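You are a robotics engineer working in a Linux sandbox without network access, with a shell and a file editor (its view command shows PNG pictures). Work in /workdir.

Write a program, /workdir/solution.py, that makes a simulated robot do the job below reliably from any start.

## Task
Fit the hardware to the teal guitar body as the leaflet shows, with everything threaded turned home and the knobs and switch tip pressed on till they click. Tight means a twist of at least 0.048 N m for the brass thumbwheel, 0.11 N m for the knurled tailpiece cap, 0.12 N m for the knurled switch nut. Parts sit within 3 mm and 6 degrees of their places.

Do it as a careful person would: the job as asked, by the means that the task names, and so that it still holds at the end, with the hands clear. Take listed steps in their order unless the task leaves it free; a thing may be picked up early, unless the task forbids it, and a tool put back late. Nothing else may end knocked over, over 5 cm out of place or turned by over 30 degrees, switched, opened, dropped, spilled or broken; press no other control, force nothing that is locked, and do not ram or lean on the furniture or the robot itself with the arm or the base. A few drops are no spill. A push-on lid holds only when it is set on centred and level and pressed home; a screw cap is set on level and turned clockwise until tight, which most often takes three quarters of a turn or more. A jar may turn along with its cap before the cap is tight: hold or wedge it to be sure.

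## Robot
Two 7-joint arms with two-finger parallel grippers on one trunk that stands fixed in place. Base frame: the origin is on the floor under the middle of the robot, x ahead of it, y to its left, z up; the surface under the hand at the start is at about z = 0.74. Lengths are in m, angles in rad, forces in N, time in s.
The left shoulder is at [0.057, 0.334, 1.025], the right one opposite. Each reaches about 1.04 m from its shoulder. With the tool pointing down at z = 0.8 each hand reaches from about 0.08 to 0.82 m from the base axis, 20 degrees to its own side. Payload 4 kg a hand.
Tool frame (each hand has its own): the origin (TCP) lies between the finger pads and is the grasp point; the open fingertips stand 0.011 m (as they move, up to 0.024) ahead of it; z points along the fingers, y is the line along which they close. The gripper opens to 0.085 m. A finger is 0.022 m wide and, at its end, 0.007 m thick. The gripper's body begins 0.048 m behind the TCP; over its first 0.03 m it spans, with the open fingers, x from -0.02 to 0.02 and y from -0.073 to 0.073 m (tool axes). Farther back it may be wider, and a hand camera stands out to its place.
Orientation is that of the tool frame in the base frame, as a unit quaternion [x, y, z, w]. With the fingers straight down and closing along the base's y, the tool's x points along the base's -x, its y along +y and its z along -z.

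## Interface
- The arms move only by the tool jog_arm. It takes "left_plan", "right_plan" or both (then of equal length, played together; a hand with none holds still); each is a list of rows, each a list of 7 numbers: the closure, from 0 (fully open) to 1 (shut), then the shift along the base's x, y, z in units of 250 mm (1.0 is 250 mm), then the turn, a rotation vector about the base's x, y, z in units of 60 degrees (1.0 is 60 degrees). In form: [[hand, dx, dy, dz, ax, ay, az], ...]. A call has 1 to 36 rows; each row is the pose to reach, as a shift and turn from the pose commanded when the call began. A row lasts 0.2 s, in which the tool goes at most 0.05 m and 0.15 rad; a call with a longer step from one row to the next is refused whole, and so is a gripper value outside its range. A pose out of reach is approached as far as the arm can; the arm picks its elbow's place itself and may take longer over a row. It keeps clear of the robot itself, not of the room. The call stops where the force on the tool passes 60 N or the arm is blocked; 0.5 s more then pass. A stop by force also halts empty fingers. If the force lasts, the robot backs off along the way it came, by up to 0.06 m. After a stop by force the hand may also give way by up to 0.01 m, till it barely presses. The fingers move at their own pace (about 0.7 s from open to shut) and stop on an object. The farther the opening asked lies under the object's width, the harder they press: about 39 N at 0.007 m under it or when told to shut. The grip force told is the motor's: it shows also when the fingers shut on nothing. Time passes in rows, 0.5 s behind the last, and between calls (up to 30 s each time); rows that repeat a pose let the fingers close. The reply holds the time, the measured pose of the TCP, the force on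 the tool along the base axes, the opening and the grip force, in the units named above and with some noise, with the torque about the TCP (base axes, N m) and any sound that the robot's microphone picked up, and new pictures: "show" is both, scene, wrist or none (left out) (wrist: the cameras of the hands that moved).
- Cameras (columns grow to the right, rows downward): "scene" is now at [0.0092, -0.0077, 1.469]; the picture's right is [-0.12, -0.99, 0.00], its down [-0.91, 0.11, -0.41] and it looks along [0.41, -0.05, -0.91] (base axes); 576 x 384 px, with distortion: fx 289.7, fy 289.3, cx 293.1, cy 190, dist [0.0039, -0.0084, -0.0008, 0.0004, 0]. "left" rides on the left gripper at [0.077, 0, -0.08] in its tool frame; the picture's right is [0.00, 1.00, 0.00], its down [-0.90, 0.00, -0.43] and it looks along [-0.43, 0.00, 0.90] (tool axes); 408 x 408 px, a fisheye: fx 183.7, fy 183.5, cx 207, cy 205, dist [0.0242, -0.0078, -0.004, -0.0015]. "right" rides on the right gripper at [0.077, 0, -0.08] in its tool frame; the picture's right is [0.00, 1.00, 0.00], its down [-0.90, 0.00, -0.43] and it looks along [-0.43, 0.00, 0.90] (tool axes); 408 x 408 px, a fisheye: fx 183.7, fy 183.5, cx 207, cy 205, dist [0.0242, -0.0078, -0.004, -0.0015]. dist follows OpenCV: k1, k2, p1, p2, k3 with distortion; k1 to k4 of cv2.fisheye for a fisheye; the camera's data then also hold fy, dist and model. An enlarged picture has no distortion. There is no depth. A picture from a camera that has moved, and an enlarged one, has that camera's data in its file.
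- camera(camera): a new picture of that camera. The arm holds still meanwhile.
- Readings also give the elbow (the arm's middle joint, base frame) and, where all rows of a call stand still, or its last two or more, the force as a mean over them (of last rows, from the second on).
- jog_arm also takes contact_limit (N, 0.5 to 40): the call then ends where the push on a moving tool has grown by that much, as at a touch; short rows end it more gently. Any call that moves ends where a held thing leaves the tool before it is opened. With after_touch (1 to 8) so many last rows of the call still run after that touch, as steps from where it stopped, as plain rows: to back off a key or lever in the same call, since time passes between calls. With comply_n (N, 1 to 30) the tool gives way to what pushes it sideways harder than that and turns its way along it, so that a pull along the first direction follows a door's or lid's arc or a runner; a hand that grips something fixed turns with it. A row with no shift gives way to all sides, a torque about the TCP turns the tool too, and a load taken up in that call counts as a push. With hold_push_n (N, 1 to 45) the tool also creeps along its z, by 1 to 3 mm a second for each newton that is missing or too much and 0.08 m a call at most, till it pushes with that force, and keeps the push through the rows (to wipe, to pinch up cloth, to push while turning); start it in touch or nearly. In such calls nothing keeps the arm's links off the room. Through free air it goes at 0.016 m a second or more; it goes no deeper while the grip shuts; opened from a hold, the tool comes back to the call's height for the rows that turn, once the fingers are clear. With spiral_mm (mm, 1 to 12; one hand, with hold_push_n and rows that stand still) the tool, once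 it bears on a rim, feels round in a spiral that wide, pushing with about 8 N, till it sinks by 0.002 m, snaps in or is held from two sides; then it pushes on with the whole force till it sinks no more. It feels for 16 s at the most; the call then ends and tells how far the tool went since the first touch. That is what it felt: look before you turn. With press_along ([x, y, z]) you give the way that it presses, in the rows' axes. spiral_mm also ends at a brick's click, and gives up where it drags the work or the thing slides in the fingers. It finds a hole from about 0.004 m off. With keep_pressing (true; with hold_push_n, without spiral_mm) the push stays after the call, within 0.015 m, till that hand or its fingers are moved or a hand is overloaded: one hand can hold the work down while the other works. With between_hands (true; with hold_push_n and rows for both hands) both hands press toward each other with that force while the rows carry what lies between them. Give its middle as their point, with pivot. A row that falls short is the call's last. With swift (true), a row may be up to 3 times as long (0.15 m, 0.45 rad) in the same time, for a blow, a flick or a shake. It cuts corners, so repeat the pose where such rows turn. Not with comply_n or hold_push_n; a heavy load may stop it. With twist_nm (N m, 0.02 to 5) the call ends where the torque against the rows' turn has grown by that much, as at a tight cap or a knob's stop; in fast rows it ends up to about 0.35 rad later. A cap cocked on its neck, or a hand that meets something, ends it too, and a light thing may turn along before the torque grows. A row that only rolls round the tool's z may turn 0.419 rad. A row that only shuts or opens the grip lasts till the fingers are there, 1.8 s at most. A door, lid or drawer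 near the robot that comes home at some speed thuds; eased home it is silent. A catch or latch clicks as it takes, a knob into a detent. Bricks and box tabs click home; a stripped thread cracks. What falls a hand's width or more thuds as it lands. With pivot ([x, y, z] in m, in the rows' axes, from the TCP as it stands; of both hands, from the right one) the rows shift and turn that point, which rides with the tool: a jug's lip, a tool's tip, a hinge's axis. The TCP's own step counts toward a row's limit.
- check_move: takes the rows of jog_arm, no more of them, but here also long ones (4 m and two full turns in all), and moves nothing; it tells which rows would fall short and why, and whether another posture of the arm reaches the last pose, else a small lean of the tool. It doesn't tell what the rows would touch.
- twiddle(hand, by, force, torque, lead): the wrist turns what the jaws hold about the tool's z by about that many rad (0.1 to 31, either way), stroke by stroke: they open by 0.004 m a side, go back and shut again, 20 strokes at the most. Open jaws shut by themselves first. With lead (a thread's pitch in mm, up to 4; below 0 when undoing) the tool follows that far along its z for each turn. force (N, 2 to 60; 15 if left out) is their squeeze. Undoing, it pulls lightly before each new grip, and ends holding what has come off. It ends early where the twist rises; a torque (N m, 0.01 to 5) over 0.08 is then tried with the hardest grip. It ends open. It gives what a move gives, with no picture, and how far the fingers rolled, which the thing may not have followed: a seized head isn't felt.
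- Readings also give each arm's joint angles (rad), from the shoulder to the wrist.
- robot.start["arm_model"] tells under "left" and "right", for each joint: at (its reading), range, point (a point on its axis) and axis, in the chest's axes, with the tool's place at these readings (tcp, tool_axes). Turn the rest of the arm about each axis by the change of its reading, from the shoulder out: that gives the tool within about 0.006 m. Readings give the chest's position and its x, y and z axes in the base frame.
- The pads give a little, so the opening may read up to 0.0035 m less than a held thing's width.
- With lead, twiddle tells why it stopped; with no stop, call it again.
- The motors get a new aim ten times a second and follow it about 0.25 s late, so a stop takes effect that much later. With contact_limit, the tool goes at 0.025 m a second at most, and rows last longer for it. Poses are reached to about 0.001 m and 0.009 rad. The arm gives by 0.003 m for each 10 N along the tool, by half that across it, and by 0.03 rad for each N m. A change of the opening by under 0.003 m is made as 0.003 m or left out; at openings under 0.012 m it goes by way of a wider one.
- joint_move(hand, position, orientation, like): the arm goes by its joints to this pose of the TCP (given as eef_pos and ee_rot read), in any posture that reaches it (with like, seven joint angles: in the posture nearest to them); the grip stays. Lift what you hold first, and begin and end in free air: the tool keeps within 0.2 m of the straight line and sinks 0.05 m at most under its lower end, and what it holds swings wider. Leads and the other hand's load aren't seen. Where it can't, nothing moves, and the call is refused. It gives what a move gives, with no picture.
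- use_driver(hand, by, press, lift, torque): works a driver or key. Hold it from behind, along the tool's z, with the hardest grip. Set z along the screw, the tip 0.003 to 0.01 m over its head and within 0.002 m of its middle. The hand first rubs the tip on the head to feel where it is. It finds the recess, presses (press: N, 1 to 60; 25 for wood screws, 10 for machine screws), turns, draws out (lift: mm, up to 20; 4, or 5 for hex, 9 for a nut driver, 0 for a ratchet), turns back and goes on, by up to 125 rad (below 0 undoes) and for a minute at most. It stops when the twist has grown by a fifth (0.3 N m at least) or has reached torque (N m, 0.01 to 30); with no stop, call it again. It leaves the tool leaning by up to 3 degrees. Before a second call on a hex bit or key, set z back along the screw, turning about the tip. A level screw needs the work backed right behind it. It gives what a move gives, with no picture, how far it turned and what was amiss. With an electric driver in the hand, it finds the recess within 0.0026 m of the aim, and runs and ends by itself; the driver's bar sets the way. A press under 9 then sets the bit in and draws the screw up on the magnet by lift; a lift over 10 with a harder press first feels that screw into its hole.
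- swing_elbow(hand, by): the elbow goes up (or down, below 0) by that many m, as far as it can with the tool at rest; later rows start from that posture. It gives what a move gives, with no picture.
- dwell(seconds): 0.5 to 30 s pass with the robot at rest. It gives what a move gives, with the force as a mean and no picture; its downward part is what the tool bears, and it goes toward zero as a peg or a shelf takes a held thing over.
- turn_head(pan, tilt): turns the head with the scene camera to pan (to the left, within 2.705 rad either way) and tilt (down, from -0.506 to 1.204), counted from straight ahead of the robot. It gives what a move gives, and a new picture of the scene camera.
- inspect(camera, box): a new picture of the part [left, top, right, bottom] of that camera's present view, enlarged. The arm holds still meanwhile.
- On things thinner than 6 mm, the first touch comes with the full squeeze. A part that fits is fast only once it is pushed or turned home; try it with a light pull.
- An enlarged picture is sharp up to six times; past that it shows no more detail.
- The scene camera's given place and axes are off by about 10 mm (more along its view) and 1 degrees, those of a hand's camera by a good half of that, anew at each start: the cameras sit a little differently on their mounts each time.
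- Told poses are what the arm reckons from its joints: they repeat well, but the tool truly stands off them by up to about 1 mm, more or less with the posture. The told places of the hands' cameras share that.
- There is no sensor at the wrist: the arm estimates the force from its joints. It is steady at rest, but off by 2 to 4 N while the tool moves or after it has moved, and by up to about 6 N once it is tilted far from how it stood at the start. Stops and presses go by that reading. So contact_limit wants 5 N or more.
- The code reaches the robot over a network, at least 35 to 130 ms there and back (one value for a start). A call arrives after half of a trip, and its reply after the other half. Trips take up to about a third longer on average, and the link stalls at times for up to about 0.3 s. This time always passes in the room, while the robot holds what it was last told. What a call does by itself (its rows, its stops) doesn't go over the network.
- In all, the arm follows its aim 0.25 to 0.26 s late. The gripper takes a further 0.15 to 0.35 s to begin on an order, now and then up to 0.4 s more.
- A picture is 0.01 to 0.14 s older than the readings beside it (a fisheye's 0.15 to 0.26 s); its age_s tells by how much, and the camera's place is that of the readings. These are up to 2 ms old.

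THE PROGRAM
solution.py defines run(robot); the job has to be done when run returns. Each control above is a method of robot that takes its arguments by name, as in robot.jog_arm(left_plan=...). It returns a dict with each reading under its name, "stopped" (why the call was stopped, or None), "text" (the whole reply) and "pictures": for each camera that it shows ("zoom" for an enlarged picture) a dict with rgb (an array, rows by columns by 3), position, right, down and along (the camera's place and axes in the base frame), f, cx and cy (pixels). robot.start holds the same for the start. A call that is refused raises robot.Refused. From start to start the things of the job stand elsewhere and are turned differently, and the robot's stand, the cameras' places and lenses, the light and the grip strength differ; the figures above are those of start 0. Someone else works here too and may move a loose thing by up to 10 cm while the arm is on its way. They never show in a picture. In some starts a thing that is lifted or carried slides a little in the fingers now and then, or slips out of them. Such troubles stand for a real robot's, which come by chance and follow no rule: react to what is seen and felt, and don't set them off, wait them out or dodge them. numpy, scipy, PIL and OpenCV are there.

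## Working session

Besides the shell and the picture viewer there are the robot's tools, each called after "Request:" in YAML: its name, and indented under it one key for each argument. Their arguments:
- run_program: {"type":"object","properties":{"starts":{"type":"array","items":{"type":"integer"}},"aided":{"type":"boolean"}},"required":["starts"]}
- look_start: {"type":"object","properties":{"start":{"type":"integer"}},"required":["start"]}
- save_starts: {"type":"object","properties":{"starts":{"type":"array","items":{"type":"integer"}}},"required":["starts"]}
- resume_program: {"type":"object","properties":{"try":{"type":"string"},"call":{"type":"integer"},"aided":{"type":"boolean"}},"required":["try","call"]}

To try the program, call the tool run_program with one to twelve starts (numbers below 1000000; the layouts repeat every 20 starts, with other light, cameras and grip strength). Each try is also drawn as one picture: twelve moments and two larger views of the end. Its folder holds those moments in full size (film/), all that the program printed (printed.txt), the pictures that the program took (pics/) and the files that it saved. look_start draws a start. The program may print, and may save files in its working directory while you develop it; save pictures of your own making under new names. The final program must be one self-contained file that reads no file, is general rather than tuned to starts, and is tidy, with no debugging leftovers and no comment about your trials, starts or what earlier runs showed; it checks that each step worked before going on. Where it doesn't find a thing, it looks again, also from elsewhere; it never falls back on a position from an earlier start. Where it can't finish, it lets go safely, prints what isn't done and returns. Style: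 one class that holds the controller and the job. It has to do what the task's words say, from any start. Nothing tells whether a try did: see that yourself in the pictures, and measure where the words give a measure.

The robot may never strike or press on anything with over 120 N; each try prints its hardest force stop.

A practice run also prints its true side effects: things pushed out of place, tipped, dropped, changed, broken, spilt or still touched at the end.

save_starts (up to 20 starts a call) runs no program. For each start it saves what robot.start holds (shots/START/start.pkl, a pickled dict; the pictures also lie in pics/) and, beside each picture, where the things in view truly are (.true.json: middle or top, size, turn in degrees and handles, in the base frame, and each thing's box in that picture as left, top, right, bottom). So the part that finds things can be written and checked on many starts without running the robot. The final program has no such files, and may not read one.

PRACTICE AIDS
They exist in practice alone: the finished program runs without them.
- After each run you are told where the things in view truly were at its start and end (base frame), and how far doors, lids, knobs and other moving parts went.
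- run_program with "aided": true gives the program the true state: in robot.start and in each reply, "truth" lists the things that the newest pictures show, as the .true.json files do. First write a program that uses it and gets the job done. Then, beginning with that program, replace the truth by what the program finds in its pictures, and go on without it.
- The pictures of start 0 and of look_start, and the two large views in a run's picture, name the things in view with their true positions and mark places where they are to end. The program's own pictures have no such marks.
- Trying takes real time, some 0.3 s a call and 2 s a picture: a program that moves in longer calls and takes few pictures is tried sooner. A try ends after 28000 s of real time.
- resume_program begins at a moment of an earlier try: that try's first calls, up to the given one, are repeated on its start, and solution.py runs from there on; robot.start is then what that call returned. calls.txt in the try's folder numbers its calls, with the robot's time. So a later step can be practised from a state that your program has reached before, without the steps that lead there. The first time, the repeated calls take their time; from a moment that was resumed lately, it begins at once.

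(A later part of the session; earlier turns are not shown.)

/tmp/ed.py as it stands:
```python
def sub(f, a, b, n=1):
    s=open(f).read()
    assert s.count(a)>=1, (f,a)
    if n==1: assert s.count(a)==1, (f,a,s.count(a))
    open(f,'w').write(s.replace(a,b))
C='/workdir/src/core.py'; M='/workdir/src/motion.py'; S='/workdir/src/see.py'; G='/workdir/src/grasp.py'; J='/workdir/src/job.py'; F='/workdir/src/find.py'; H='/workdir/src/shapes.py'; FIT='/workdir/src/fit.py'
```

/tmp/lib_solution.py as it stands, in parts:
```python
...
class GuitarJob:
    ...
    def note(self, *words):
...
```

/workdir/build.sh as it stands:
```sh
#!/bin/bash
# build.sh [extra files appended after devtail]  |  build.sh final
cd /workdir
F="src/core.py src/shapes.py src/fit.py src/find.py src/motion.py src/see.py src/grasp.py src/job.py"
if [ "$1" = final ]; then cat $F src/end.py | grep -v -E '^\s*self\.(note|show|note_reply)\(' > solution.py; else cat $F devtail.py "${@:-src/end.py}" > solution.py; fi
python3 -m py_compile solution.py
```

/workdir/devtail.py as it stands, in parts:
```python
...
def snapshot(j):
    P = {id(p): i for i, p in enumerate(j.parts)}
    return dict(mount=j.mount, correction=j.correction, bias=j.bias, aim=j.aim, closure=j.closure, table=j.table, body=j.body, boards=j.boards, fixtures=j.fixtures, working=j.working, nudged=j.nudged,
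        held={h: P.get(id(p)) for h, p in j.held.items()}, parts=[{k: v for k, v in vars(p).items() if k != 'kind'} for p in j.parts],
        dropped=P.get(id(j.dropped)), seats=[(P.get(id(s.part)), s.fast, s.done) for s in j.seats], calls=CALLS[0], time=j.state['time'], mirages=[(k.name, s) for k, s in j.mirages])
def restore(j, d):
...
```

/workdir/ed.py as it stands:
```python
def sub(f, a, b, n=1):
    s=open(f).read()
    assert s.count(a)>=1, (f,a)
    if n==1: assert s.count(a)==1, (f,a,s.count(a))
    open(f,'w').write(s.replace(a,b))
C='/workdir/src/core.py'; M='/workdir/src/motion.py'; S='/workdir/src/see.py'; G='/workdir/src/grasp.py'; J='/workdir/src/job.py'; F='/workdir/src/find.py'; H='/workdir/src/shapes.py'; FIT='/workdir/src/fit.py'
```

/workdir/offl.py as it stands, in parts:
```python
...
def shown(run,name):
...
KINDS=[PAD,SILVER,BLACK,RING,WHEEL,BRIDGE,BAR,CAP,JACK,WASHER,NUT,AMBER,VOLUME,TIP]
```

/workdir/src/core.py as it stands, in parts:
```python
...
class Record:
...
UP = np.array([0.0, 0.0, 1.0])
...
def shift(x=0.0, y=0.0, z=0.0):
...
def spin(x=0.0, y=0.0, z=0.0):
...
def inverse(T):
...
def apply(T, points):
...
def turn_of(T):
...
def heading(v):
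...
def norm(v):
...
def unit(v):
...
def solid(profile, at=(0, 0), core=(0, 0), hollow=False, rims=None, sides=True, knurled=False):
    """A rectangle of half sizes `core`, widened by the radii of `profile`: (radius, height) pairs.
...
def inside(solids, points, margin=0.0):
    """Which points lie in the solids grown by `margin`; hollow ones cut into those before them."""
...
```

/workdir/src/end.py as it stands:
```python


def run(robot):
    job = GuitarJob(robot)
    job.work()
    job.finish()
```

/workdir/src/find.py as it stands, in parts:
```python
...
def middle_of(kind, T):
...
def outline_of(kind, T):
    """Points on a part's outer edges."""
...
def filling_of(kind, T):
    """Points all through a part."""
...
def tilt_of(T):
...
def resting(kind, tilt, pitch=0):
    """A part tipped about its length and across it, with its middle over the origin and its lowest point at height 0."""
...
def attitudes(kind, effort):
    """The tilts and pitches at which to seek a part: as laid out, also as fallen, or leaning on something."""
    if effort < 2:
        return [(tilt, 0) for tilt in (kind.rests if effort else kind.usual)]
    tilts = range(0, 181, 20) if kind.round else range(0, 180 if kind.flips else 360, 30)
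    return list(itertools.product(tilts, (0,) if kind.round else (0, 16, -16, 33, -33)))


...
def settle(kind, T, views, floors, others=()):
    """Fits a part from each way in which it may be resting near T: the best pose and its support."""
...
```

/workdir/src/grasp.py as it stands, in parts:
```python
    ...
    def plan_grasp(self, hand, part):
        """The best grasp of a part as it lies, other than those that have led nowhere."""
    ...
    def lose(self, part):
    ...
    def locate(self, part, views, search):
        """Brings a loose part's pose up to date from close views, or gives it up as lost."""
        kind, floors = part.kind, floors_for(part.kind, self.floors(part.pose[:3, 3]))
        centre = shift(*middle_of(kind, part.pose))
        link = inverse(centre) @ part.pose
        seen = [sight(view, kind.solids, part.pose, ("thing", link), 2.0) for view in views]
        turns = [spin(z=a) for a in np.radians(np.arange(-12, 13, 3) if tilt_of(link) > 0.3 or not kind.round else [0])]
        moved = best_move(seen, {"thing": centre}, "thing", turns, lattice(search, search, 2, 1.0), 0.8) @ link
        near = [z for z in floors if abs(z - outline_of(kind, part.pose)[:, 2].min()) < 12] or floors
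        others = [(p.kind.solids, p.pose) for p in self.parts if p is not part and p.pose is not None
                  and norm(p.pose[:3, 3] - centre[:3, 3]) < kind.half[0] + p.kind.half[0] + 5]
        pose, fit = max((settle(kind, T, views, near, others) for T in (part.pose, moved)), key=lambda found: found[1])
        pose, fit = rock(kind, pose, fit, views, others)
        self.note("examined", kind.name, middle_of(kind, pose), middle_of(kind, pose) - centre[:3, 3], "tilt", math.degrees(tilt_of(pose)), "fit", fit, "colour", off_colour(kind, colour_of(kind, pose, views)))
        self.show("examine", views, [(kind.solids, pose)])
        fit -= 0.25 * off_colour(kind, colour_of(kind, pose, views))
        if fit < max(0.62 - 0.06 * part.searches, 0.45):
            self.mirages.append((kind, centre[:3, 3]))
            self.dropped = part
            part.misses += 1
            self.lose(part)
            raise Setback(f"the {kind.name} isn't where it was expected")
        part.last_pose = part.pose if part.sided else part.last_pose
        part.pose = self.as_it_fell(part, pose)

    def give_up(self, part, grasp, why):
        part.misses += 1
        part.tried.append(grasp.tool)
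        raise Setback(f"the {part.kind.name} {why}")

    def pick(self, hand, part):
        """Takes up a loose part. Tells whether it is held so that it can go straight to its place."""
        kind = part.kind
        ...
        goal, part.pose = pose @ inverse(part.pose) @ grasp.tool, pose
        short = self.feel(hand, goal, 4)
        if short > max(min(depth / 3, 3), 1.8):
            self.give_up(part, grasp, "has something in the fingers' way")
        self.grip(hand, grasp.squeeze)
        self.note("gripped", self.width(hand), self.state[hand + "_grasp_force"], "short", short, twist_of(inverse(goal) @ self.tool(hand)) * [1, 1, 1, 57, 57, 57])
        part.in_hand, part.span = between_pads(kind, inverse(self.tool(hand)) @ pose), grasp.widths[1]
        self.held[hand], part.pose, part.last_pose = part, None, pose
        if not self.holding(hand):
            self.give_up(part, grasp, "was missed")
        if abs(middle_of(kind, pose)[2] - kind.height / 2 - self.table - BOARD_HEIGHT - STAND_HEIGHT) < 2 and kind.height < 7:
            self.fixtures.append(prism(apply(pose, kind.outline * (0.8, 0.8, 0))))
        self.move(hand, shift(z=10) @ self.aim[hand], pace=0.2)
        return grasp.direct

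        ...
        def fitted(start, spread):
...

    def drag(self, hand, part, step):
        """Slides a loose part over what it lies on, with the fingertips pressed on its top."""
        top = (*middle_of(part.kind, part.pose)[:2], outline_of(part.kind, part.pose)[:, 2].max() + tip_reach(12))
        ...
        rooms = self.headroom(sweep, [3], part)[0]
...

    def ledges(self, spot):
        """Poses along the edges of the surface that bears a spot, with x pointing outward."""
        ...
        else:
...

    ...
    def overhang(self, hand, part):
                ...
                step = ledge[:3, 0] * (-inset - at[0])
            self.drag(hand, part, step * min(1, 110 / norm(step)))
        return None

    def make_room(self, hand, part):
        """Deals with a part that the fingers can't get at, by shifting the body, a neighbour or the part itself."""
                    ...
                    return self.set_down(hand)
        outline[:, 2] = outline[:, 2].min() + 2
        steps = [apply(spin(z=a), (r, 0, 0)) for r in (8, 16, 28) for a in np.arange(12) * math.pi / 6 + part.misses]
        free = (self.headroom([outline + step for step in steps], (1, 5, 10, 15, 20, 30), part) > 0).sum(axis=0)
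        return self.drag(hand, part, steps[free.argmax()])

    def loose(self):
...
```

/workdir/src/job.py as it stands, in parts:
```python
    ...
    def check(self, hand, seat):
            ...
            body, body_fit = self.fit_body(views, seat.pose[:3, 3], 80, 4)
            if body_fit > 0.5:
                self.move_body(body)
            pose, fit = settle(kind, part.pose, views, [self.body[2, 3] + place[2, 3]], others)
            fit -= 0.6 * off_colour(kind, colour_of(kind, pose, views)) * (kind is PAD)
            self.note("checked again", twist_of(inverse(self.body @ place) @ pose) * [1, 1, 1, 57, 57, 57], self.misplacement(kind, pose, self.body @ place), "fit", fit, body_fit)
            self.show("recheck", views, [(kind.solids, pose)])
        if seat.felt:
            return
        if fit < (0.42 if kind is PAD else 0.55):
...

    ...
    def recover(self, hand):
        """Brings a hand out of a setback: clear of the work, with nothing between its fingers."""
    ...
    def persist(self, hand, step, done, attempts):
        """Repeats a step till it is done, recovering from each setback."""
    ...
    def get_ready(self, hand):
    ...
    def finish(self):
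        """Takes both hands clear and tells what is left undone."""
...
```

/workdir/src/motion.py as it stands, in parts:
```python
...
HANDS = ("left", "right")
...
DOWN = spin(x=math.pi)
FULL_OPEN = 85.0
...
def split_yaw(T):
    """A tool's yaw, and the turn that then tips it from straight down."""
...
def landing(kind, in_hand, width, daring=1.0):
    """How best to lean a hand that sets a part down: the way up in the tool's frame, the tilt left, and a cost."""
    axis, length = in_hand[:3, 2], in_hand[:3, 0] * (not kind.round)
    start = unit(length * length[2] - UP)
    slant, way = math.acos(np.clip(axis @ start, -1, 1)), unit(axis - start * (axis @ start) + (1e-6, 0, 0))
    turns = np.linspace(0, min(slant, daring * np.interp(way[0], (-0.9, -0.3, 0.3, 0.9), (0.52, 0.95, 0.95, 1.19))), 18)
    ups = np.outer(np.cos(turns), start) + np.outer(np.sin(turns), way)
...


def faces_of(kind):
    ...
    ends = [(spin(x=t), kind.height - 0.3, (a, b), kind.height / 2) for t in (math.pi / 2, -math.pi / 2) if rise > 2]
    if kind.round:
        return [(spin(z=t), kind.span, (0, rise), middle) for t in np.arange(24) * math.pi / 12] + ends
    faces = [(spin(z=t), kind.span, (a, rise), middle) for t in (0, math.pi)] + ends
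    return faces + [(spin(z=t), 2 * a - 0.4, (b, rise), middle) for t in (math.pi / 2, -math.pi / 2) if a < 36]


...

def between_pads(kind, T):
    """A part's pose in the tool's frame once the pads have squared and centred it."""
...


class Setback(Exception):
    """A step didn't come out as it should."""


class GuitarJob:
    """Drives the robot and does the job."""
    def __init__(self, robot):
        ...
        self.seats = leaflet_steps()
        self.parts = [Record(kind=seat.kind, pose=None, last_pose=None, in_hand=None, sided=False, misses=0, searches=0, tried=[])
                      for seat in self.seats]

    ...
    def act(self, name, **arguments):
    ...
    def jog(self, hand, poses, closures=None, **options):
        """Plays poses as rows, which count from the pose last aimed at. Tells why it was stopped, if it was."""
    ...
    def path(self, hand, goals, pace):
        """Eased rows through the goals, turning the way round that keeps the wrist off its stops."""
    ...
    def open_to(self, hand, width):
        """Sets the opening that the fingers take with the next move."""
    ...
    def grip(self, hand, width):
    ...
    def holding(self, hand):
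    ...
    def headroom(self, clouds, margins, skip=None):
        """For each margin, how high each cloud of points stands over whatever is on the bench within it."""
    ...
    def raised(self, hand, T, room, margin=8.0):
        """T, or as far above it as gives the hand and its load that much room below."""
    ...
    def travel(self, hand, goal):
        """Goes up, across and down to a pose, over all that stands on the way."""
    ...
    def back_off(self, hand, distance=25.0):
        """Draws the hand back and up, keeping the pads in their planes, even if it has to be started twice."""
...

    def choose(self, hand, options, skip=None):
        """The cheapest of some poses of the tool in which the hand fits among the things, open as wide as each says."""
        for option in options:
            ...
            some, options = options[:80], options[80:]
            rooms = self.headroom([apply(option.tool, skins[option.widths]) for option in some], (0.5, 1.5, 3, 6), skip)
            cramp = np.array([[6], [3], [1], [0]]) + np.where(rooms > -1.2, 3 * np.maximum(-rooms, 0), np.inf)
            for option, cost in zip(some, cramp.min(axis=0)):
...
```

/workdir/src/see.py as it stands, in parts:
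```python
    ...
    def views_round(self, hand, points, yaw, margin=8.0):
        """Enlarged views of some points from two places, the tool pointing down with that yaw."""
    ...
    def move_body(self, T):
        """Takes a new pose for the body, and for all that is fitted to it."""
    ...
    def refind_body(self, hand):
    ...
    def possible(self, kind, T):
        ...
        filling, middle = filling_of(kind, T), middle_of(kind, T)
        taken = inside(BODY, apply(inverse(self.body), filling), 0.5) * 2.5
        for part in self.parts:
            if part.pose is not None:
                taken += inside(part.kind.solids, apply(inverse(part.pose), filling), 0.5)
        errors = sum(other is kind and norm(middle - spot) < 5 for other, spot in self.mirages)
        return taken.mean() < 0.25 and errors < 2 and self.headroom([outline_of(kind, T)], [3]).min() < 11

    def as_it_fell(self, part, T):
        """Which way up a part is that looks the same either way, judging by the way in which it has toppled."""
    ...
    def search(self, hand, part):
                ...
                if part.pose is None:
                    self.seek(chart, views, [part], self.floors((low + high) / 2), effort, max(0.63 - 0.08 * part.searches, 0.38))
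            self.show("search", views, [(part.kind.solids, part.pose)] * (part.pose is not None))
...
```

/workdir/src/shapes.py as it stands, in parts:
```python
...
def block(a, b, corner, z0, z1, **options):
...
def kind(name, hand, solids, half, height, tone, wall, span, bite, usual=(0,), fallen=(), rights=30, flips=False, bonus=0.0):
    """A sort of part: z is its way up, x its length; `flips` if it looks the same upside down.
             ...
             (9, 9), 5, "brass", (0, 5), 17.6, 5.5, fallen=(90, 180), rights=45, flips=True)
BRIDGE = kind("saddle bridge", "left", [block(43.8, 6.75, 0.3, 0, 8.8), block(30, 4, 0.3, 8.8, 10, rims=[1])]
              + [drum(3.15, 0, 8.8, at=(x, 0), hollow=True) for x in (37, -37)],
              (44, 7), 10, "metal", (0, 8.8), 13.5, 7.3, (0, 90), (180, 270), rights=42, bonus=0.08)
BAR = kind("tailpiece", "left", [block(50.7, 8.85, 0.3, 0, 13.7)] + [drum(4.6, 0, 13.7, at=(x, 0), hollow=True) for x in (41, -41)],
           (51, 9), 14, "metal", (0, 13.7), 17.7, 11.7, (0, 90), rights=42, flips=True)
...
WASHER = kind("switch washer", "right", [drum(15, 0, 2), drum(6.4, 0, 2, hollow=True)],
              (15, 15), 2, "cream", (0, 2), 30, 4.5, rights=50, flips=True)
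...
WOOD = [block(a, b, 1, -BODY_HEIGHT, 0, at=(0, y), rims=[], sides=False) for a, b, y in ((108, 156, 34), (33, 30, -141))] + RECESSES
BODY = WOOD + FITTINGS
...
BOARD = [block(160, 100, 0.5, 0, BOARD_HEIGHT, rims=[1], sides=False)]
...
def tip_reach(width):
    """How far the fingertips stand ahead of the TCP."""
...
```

View /tmp/o.png

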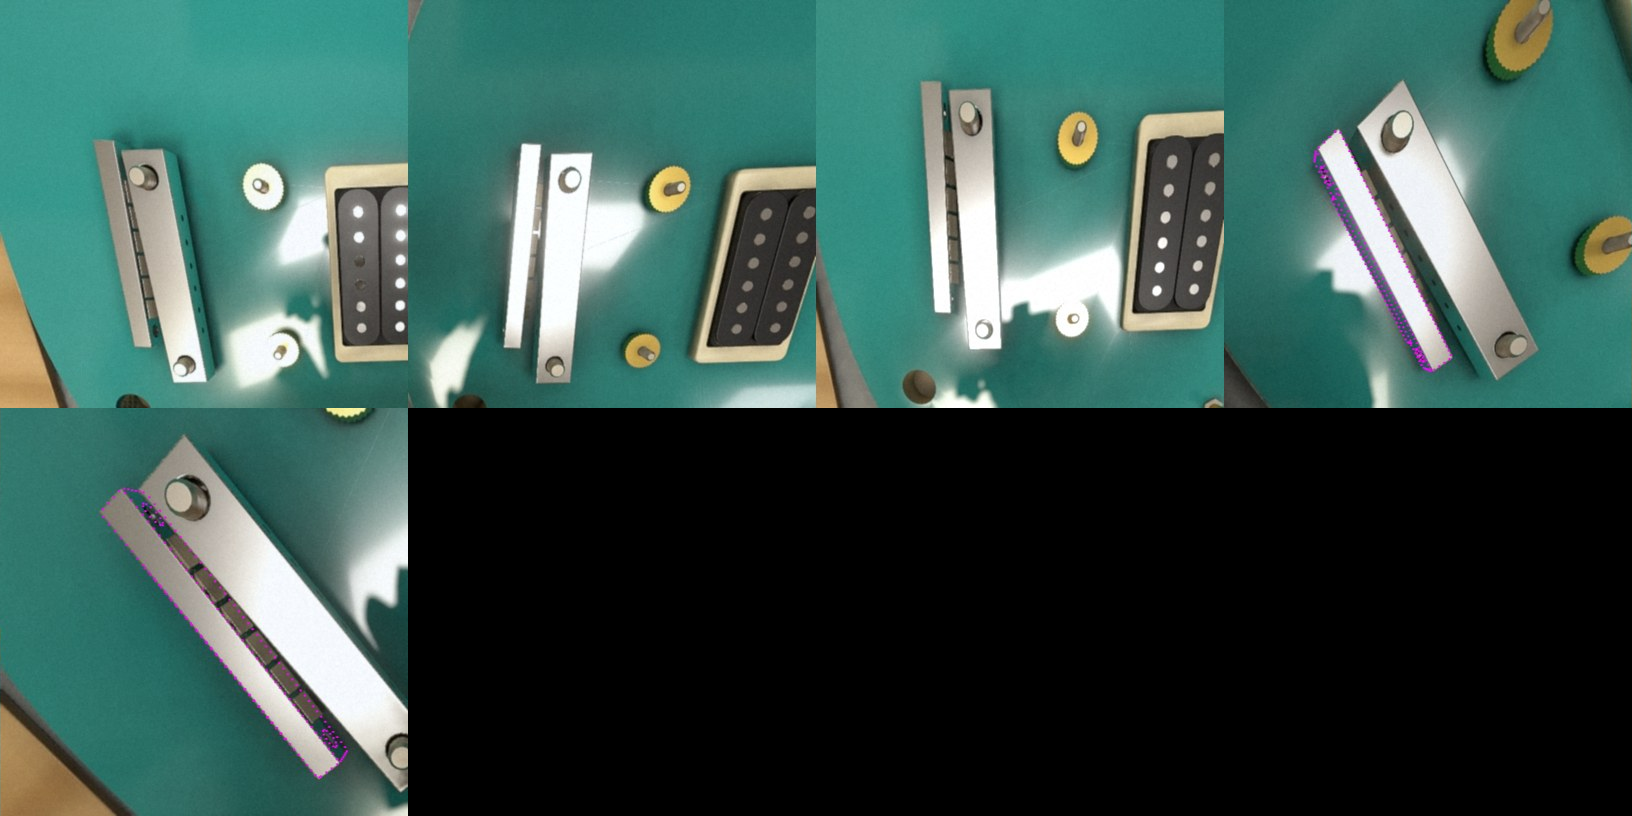

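```bash
cd /workdir; cp -r src old/src_032; cat > /tmp/p1.py <<'EOF'
exec(open('/workdir/ed.py').read())
sub(H,'''[block(43.8, 6.75, 0.3, 0, 8.8), block(30, 4, 0.3, 8.8, 10, rims=[1])]''','''[block(43.8, 6.75, 0.3, 0, 8.8), solid([(3.6, 8.8), (0.3, 12)], core=(27.5, 0.4))]''')
sub(H,'''(44, 7), 10, "metal", (0, 8.8)''','''(44, 7), 12, "metal", (0, 8.8)''')
# landing
sub(M,'''in_hand[:3, 0] * (not kind.round)
    start = unit(length * length[2] - UP)
    slant, way = math.acos(np.clip(axis @ start, -1, 1)), unit(axis - start * (axis @ start) + (1e-6, 0, 0))
''','''in_hand[:3, 0] * (not kind.round and abs(in_hand[2, 0]) < 0.75)
    start = unit(length * length[2] - UP)
    slant = math.acos(np.clip(axis @ start, -1, 1))
    way = unit(axis - start * (axis @ start) + 1e-4 * np.cross(start, length) + (1e-6, 0, 0))
''')
sub(F,'''    tilts = range(0, 181, 20) if kind.round else range(0, 180 if kind.flips else 360, 30)
    return list(itertools.product(tilts, (0,) if kind.round else (0, 16, -16, 33, -33)))
''','''    if kind.round:
        return [(tilt, 0) for tilt in range(0, 181, 20)]
    return [*itertools.product(range(0, 180 if kind.flips else 360, 30), (0, 16, -16, 33, -33)), (0, 90), (180, 90)]
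''')
# check
sub(J,'''            if body_fit > 0.5:
                self.move_body(body)
            pose, fit = settle(kind, part.pose, views, [self.body[2, 3] + place[2, 3]], others)
''','''            if body_fit > 0.5:
                self.move_body(body)
            else:
                self.refind_body(hand)
                views = self.views_round(hand, outline_of(kind, part.pose), yaw, 25)
            others = [(WOOD, self.body)] + self.fitted(seat)
            pose, fit = settle(kind, part.pose, views, [self.body[2, 3] + place[2, 3]], others)
''')
EOF
python3 /tmp/p1.py; grep -h -E "slipped|left the tool" runs/0{25,28,32}_start*/log.txt | grep -v SETBACK | sed -E 's/.*stopped in row ([0-9]+).*/\1/' | tr '\n' ' '; echo; for f in runs/0{25,28,32}_start*/log.txt; do awk -v f=$f '/SETBACK.*slipped/{print f, $5,$6, "| prev:", p2, "|", $1} !/jog_arm|->/{p2=$1" "$4" "$5}' $f; done | sed 's/runs.//; s/.log.txt//'
```

```text
6 9 9 11 5 8 5 12 4 1 7 13 22 14 14 17 
025_start33 the foam | prev: [187s over entry | [188s
025_start35 the pickup | prev: [332s gripped 47.20 | [335s
025_start42 the amber | prev: [1286s gripped 23.70 | [1290s
025_start42 the black | prev: [1476s gripped 23.30 | [1480s
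025_start43 the saddle | prev: [638s gripped 14.00 | [641s
028_start49 the thumbwheel | prev: [526s gripped 17.20 | [529s
028_start49 the amber | prev: [1337s gripped 22.80 | [1339s
028_start50 the amber | prev: [1178s gripped 22.50 | [1182s
028_start52 the black | prev: [218s gripped 38.00 | [220s
028_start52 the black | prev: [267s gripped 38.00 | [269s
028_start54 the black | prev: [206s gripped 38.00 | [209s
028_start54 the amber | prev: [1316s gripped 23.60 | [1320s
032_start57 the black | prev: [238s over entry | [240s
032_start58 the pickup | prev: [372s gripped 46.90 | [378s
032_start58 the switch | prev: [1608s gripped 9.50 | [1613s
032_start60 the thumbwheel | prev: [534s gripped 18.00 | [538s
032_start65 the saddle | prev: [672s gripped 13.90 | [677s
```

```bash
cd /workdir; grep -H "dragged" runs/0*/log.txt | grep -v start65 | cut -c1-150 | tail -30
```

```text
runs/022_start0/log.txt:[146s 168r #86] dragged [104.48  34.42  -0.  ] [ 0.62 -0.11 -1.3 ] [-1.4, -2.1, 4.9]
runs/022_start1/log.txt:[697s 1025r #589] dragged [-2.2  -7.69  0.  ] [-0.59  0.56 -3.95] [0.9, 0.6, -0.8]
runs/022_start12/log.txt:[138s 167r #93] dragged [-8.4  -4.44 -0.  ] [ 1.06  1.11 -0.9 ] [-0.9, 0.0, 4.3]
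runs/022_start12/log.txt:[152s 178r #103] dragged [-9.99  0.49 -0.  ] [ 2.31  0.74 -0.75] [1.4, -1.2, 5.8]
runs/022_start12/log.txt:[166s 188r #113] dragged [-3.14  0.15 -0.  ] [ 1.68  0.11 -0.69] [-0.1, -0.5, 8.0]
runs/022_start15/log.txt:[523s 728r #405] dragged [ 7.82 26.88  0.  ] [ 0.12  0.41 -3.35] [-0.6, 1.7, 2.9]
runs/022_start15/log.txt:[585s 796r #435] dragged [-4.07 27.7   0.  ] [ 0.4   0.16 -3.95] [-0.7, 0.3, 1.7]
runs/022_start3/log.txt:[325s 372r #227] dragged [30.43 -3.24 -0.  ] [ 0.    0.34 -0.73] [-2.4, 1.3, 5.4]
runs/022_start3/log.txt:[338s 387r #237] dragged [11.31 -0.84  0.  ] [-0.1   0.81 -0.93] [-1.7, 2.2, 5.9]
runs/022_start3/log.txt:[352s 403r #247] dragged [15.21  1.13 -0.  ] [-0.3   0.59 -1.82] [-2.5, 0.8, 4.7]
runs/022_start3/log.txt:[365s 420r #257] dragged [ 5.03  0.34 -0.  ] [-0.36  0.94 -1.1 ] [-1.3, 1.5, 1.6]
runs/022_start3/log.txt:[792s 1094r #622] dragged [-50.73 -59.42  -0.  ] [-0.58  0.07 -3.44] [-0.6, 1.5, -0.5]
runs/022_start3/log.txt:[891s 1195r #685] dragged [ 7.92 87.12 -0.  ] [ 0.27 -0.59 -1.09] [0.1, -2.0, 5.2]
runs/022_start3/log.txt:[1008s 1292r #753] dragged [-3.36 23.2  -0.  ] [-0.04 -0.51 -0.9 ] [-0.2, -1.6, 4.9]
runs/022_start3/log.txt:[1022s 1301r #763] dragged [-2.13  7.3  -0.  ] [ 0.99 -0.32 -0.97] [-0.8, -0.6, 5.3]
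runs/022_start3/log.txt:[1038s 1311r #773] dragged [ 0.03 23.22  0.  ] [ 0.32 -0.24 -0.97] [-0.5, -0.2, 3.8]
runs/022_start3/log.txt:[1125s 1387r #823] dragged [  6.8  -23.84   0.  ] [-0.26  1.11 -1.09] [-1.7, 2.5, 4.8]
runs/022_start3/log.txt:[1140s 1397r #833] dragged [ -0.2  -19.54   0.  ] [ 0.45  0.92 -0.81] [-0.2, 2.3, 7.4]
runs/022_start3/log.txt:[1154s 1408r #843] dragged [ 0.16 -4.03 -0.  ] [ 0.45  1.5  -0.63] [-0.9, 1.1, 4.3]
runs/022_start3/log.txt:[1335s 1580r #956] dragged [  5.64 -84.08  -0.  ] [ 0.23  1.03 -1.16] [0.1, 4.0, 6.3]
runs/022_start3/log.txt:[1350s 1590r #966] dragged [ 1.93 -8.7  -0.  ] [ 0.89  1.39 -0.83] [-0.7, 1.5, 6.4]
runs/022_start3/log.txt:[1366s 1600r #976] dragged [ -0.06 -24.07  -0.  ] [ 0.73  0.39 -1.22] [-0.4, 0.7, 4.6]
runs/022_start7/log.txt:[30s 33r #13] dragged [15.13 23.56  0.  ] [ 0.05  0.23 -2.66] [-0.8, 0.4, 1.6]
runs/025_start43/log.txt:[1466s 1964r #809] dragged [27.5  -5.25  0.  ] [ 0.22  0.13 -5.8 ] [-0.1, 0.8, -0.1]
runs/025_start43/log.txt:[1512s 2031r #838] dragged [-15.54  -3.81   0.  ] [ 3.52  1.1  -1.07] [4.1, 3.1, 6.2]
runs/025_start43/log.txt:[1557s 2092r #859] dragged [-27.86  -2.76   0.  ] [ 0.23  1.25 -0.26] [-0.2, 1.4, 7.9]
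runs/025_start43/log.txt:[1607s 2151r #888] dragged [-28.    -0.12   0.  ] [ 3.18  0.99 -1.4 ] [3.0, 2.3, 6.4]
```

```bash
cd /workdir; cat > /tmp/p2.py <<'EOF'
exec(open('/workdir/ed.py').read())
s=open(G).read()
a=s.index('    def drag(self'); b=s.index('    def ledges(self')
s=s[:a]+'''    def drag(self, hand, part, steps):
        """Slides a loose part with the fingertips pressed on its top, by the first of some steps that leaves the hand room."""
        width = 12 if part.kind is WASHER else 0
        for step in steps:
            shares = np.linspace(0, 1, int(norm(step) / 5) + 3)
            start = self.choose(hand, touches_of(part.kind, part.pose, width), part, np.outer(shares[::-2], step))
            if start is not None:
                self.open_to(hand, width)
                self.travel(hand, self.raised(hand, start.tool, 6, 3))
                pressed = shift(z=-5.5) @ start.tool
                self.jog(hand, self.path(hand, [pressed], 0.08))
                self.jog(hand, [shift(*share * step) @ pressed for share in shares])
                self.note("dragged", step, self.tool(hand)[:3, 3] - start.tool[:3, 3] - step, self.state[hand + "_ft_force"], "cost", start.cost)
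                part.pose = shift(*step) @ part.pose
                return self.back_off(hand)
        part.misses += 1
        raise Setback(f"the {part.kind.name} can't be slid")

'''+s[b:]
open(G,'w').write(s)
sub(G,"self.drag(hand, part, step * min(1, 110 / norm(step)))","self.drag(hand, part, [step * min(1, most / norm(step)) for most in (110, 40, 15)])")
sub(G,'''        outline[:, 2] = outline[:, 2].min() + 2
        steps = [apply(spin(z=a), (r, 0, 0)) for r in (8, 16, 28) for a in np.arange(12) * math.pi / 6 + part.misses]
        free = (self.headroom([outline + step for step in steps], (1, 5, 10, 15, 20, 30), part) > 0).sum(axis=0)
        return self.drag(hand, part, steps[free.argmax()])
''','''        outline[:, 2] = middle[2] = outline[:, 2].min() + 2
        steps = np.array([apply(spin(z=a), (r, 0, 0)) for r in (8, 16, 28) for a in np.arange(12) * math.pi / 6 + part.misses])
        free = (self.headroom([outline + step for step in steps], (1, 5, 10, 15, 20, 30), part) > 0).sum(axis=0)
        blocked = self.headroom([outline + step / 2 for step in steps], [0], part)[0] < 0
        falls = np.maximum(*(self.headroom(list((middle + share * steps)[:, None]), [0], part)[0] for share in (1, 1.4)))
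        return self.drag(hand, part, steps[np.argsort(3 * blocked + 4 * (falls > 14) - free, kind="stable")[:8]])
''')
sub(M,'''def between_pads(kind, T):''','''def touches_of(kind, T, width):
    """The ways to set the fingertips on a part's top, with their costs."""
    points, touches = np.vstack([outline_of(kind, T), filling_of(kind, T)]), []
    frame = shift(*middle_of(kind, T)) @ spin(z=heading(T[:3, 2 if kind.round and tilt_of(T) > 0.1 else 0]))
    along, across = (np.unique(np.outer((0, near, max(far, near)), (1, -1))) for near, far in ((7, 0.6 * kind.half[0]), (4.5, kind.half[1] - 2)))
    for x, y, yaw in itertools.product(along, across, np.arange(8) * math.pi / 4):
        tool = frame @ shift(x, y) @ spin(z=yaw) @ DOWN
        beyond = (np.abs(apply(inverse(tool), points)[:, :2]) - (8, width / 2 + 6.7)).max(axis=1)
        if (beyond < -2).sum() > 3:
            tool[2, 3] = points[beyond < 0, 2].max() + tip_reach(width)
            touches.append(Record(tool=tool, widths=(width,), cost=math.hypot(x, y) / 2.5))
    return touches


def between_pads(kind, T):''')
sub(M,'''    def choose(self, hand, options, skip=None):
        """The cheapest of some poses of the tool in which the hand fits among the things, open as wide as each says."""''',
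'''    def choose(self, hand, options, skip=None, sweep=((0, 0, 0),)):
        """The cheapest of some poses of the tool in which the hand fits among the things, all along a `sweep` of shifts."""''')
sub(M,'''            rooms = self.headroom([apply(option.tool, skins[option.widths]) for option in some], (0.5, 1.5, 3, 6), skip)
''','''            clouds = [np.vstack([apply(shift(*by) @ option.tool, skins[option.widths]) for by in sweep]) for option in some]
            rooms = self.headroom(clouds, (0.5, 1.5, 3, 6), skip)
''')
# mirages
sub(S,'''        taken = inside(BODY, apply(inverse(self.body), filling), 0.5) * 2.5
        for part in self.parts:
            if part.pose is not None:
                taken += inside(part.kind.solids, apply(inverse(part.pose), filling), 0.5)
        errors = sum(other is kind and norm(middle - spot) < 5 for other, spot in self.mirages)
        return taken.mean() < 0.25 and errors < 2 and self.headroom([outline_of(kind, T)], [3]).min() < 11
''','''        taken = inside(BODY, apply(inverse(self.body), filling), 0.5) * 2.5 + (filling[:, 2] < self.table - 2)
        for board in self.boards.values():
            taken += inside(BOARD, apply(inverse(board), filling), -2)
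        for part in self.parts:
            if part.pose is not None:
                taken += inside(part.kind.solids, apply(inverse(part.pose), filling), 0.5)
        errors = sum(mirage.kind is kind and norm(middle - mirage.spot) < mirage.reach for mirage in self.mirages)
        return taken.mean() < 0.25 and errors < 2 and self.headroom([outline_of(kind, T)], [3]).min() < 11
''')
sub(S,'''        part.misses += 1
        part.searches += 1
        raise Setback(f"the {part.kind.name} wasn't found")''','''        part.misses += 1
        part.searches += 1
        self.mirages = [mirage for mirage in self.mirages if mirage.fit < least_fit(part)]
        self.refind_body(hand)
        raise Setback(f"the {part.kind.name} wasn't found")''')
sub(S,"effort, max(0.63 - 0.08 * part.searches, 0.38))","effort, 1.4 * least_fit(part) - 0.24)")
sub(M,'''class Setback(Exception):''','''def least_fit(part):
    """How well pictures must bear out a loose part: the less, the longer it has been sought."""
    return max(0.62 - 0.06 * part.searches, 0.45)


class Setback(Exception):''')
sub(G,'''        if fit < max(0.62 - 0.06 * part.searches, 0.45):
            self.mirages.append((kind, centre[:3, 3]))
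            self.dropped = part
            part.misses += 1
            self.lose(part)
            raise Setback(f"the {kind.name} isn't where it was expected")
        part.last_pose = part.pose if part.sided else part.last_pose
        part.pose = self.as_it_fell(part, pose)
''','''        part.last_pose = part.pose if part.sided else part.last_pose
        if fit < least_fit(part):
            self.mirages.append(Record(kind=kind, spot=centre[:3, 3], reach=5, fit=fit))
            self.dropped = part
            part.misses += 1
            part.searches += 0.25
            part.pose, part.last_pose = None, part.pose if part.last_pose is None else part.last_pose
            raise Setback(f"the {kind.name} isn't where it was expected")
        part.pose, part.fit = self.as_it_fell(part, pose), fit
''')
sub(G,'''        if not self.holding(hand):
            self.give_up(part, grasp, "was missed")
''','''        if not self.holding(hand):
            if part.fit < 0.7:
                self.mirages.append(Record(kind=kind, spot=middle_of(kind, pose), reach=kind.half[0], fit=part.fit - 0.1))
            self.give_up(part, grasp, "was missed")
''')
sub(M,"in_hand=None, sided=False, misses=0, searches=0, tried=[])","in_hand=None, sided=False, fit=0, misses=0, searches=0, tried=[])")
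sub('/workdir/devtail.py',"mirages=[(k.name, s) for k, s in j.mirages])","mirages=[(m.kind.name, m.spot) for m in j.mirages])")
EOF
python3 /tmp/p2.py; grep -n "lose(" src/*.py
cat > /tmp/t1.py <<'EOF'
exec(open('/workdir/offl.py').read())
j,views,poses=shown('032_start65','062')
p=[p for p in j.parts if p.kind is BRIDGE][0]
j.state={'time':0}
for T in (poses[0],):
    p.pose=T
    for k in range(1):
        j.locate(p,views,9) if False else None
    pose_,fit=settle(BRIDGE,T,views,[j.body[2,3]],[(q.kind.solids,q.pose) for q in j.parts if q.kind is BAR]); print(fit, middle_of(BRIDGE,pose_), np.degrees(tilt_of(pose_)))
    p.pose=pose_
    print('grasp',j.plan_grasp('left',p))
    def fake(self,hand,part,steps):
        for step in steps:
            t=time.time(); shares=np.linspace(0,1,int(norm(step)/5)+3)
            o=touches_of(part.kind,part.pose,0); st=self.choose(hand,o,part,np.outer(shares[::-2],step))
            print(step,len(o),None if st is None else (st.cost,st.tool[:3,3]-middle_of(part.kind,part.pose),split_yaw(st.tool)[0]),time.time()-t)
    GuitarJob.drag=fake; j.loose=lambda:[p]
    j.make_room('left',p)
for k in KINDS: print(k.name,len(touches_of(k,resting(k,0),12*(k is WASHER))),len(touches_of(k,resting(k,90),0)))
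EOF
python3 /tmp/t1.py
```

```text
src/grasp.py:12:    def lose(self, part):
src/job.py:190:            self.lose(part)
src/job.py:240:            self.lose(part)
0.711451072827167 [575.95 135.71 790.68] 101.04336911082886
grasp None
[15.13 23.56  0.  ] 200 (np.float64(1.1894281833323632), array([ 0.  ,  0.  , 33.38]), -0.03354138932735751) 0.4270319938659668
[ 1.32 27.97  0.  ] 200 (np.float64(0.18942818333236325), array([ 0.  ,  0.  , 33.38]), -0.03354138932735751) 0.41152310371398926
[-12.84  24.88   0.  ] 200 (np.float64(1.1894281833323632), array([ 0.  ,  0.  , 33.38]), -0.03354138932735751) 0.4176514148712158
[ 0.75 15.98  0.  ] 200 (np.float64(1.1894281833323632), array([ 0.  ,  0.  , 33.38]), -0.03354138932735751) 0.337799072265625
[-23.56  15.13   0.  ] 200 (np.float64(1.1894281833323632), array([ 0.  ,  0.  , 33.38]), -0.03354138932735751) 0.3900589942932129
[ 8.64 13.46  0.  ] 200 (np.float64(1.1894281833323632), array([ 0.  ,  0.  , 33.38]), -0.03354138932735751) 0.33745908737182617
[-7.34 14.22  0.  ] 200 (np.float64(1.1894281833323632), array([ 0.  ,  0.  , 33.38]), -0.03354138932735751) 0.33331799507141113
[24.88 12.84  0.  ] 200 (np.float64(1.1894281833323632), array([ 0.  ,  0.  , 33.38]), -0.03354138932735751) 0.3705465793609619
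foam pad 200 120
silver pickup 200 200
black pickup 200 200
pickup ring 80 120
thumbwheel 120 120
saddle bridge 200 200
tailpiece 200 200
tailpiece cap 120 120
jack plate 200 164
switch washer 200 88
switch nut 116 120
amber knob 200 200
black knob 200 200
switch tip 72 72
```

```bash
cd /workdir; cat > stress.py <<'EOF'
SALT, NDROPS = 1, 9
ARMED = Record(on=False, row=None, late=False)
_carry, _jog, _insert2 = GuitarJob.carry, GuitarJob.jog, GuitarJob.insert
def _drop(j, hand, poses, k):
    part = j.held[hand]; ARMED.on = False
    j.note('INJECT', part.kind.name, 'row', k, 'of', len(poses), 'at', apply(inverse(j.body), middle_of(part.kind, poses[min(k + 1, len(poses) - 1)] @ part.in_hand)))
    poses = (list(poses) + [poses[-1]] * 3)[:min(k + 4, 36)]
    start = j.aim[hand]; wide = 1 - (part.span + 3) / FULL_OPEN
    rows = [[j.closure[hand] if i < k else wide, *((T[:3, 3] - start[:3, 3]) / 250), *(turn_of(T @ inverse(start)) * 3 / math.pi)] for i, T in enumerate(poses)]
    j.act('jog_arm', **{hand + '_plan': rows}); j.closure[hand] = wide; j.aim[hand] = j.tool(hand)
    j.grip(hand, part.span + 4)
    raise Setback('injected drop')
def carry(j, hand, goal):
    ARMED.row = ARMED.on and not ARMED.late
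    try: _carry(j, hand, goal)
    finally: ARMED.row = False
def jog(j, hand, poses, closures=None, **o):
    if ARMED.row and ARMED.on and len(poses) > 5:
        _drop(j, hand, poses, int(RNG.integers(0, min(len(poses) - 1, 32))))
    return _jog(j, hand, poses, closures, **o)
def insert(j, hand, seat, entry):
    if ARMED.on:
        _drop(j, hand, j.path(hand, [shift(z=seat.entry + 3 - entry.foot) @ entry.tool], 0.15), 0)
    return _insert2(j, hand, seat, entry)
GuitarJob.carry, GuitarJob.jog, GuitarJob.insert = carry, jog, insert
def run(robot):
    global RNG
    RNG = np.random.default_rng(int(abs(sum(robot.start['left_eef_pos']) + sum(robot.start['right_eef_pos'])) * 1e5) + SALT)
    j = GuitarJob(robot)
    for hand in HANDS:
        if not j.persist(hand, lambda: j.get_ready(hand), lambda: True, 3): return
    chosen = RNG.choice(20, NDROPS, replace=False); report = []
    import builtins; builtins_print = builtins.print
    globals()['print'] = lambda *a, **k: builtins_print(*a, **k) if 'file' in k else None
    for i, seat in enumerate(j.seats):
        hand = seat.kind.hand; ARMED.on, ARMED.late = i in chosen, RNG.random() < 0.12
        j.note("=====", seat.kind.name, i); t = j.state['time']; n = [0]
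        def step(): n[0] += 1; j.fit(hand, seat)
        ok = j.persist(hand, step, lambda: seat.done, 14)
        j.note('RESULT', i, seat.kind.name, 'drop' if i in chosen else 'plain', ok, 'attempts', n[0], 'secs', j.state['time'] - t)
        if not ok:
            report.append(i); j.persist(hand, lambda: j.recover(hand), lambda: True, 2)
            if time.time() - T0 > 5400: break
        if time.time() - T0 > 6600: break
    j.finish(); builtins_print('failed seats', report, 'reached', i)
EOF
./build.sh stress.py && python3 - <<'EOF'
import subprocess
print(subprocess.run("cd /workdir; ./build.sh; timeout 500 python3 mock0.py 3 2>&1 | tail -8; ./build.sh stress.py; date",shell=True,capture_output=True,text=True).stdout)
EOF
```

```text
Setback: the switch tip didn't go on.
Setback: the switch tip didn't go on.
Setback: the switch tip didn't go on.
Setback: the switch tip didn't go on.
Setback: the switch tip didn't go on.
Setback: the switch tip didn't go on.
Not done: switch tip.
START 3 calls 2898 pics 373 sim 4527 cpu 221 plan 1.3 []
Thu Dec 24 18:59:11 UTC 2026
```

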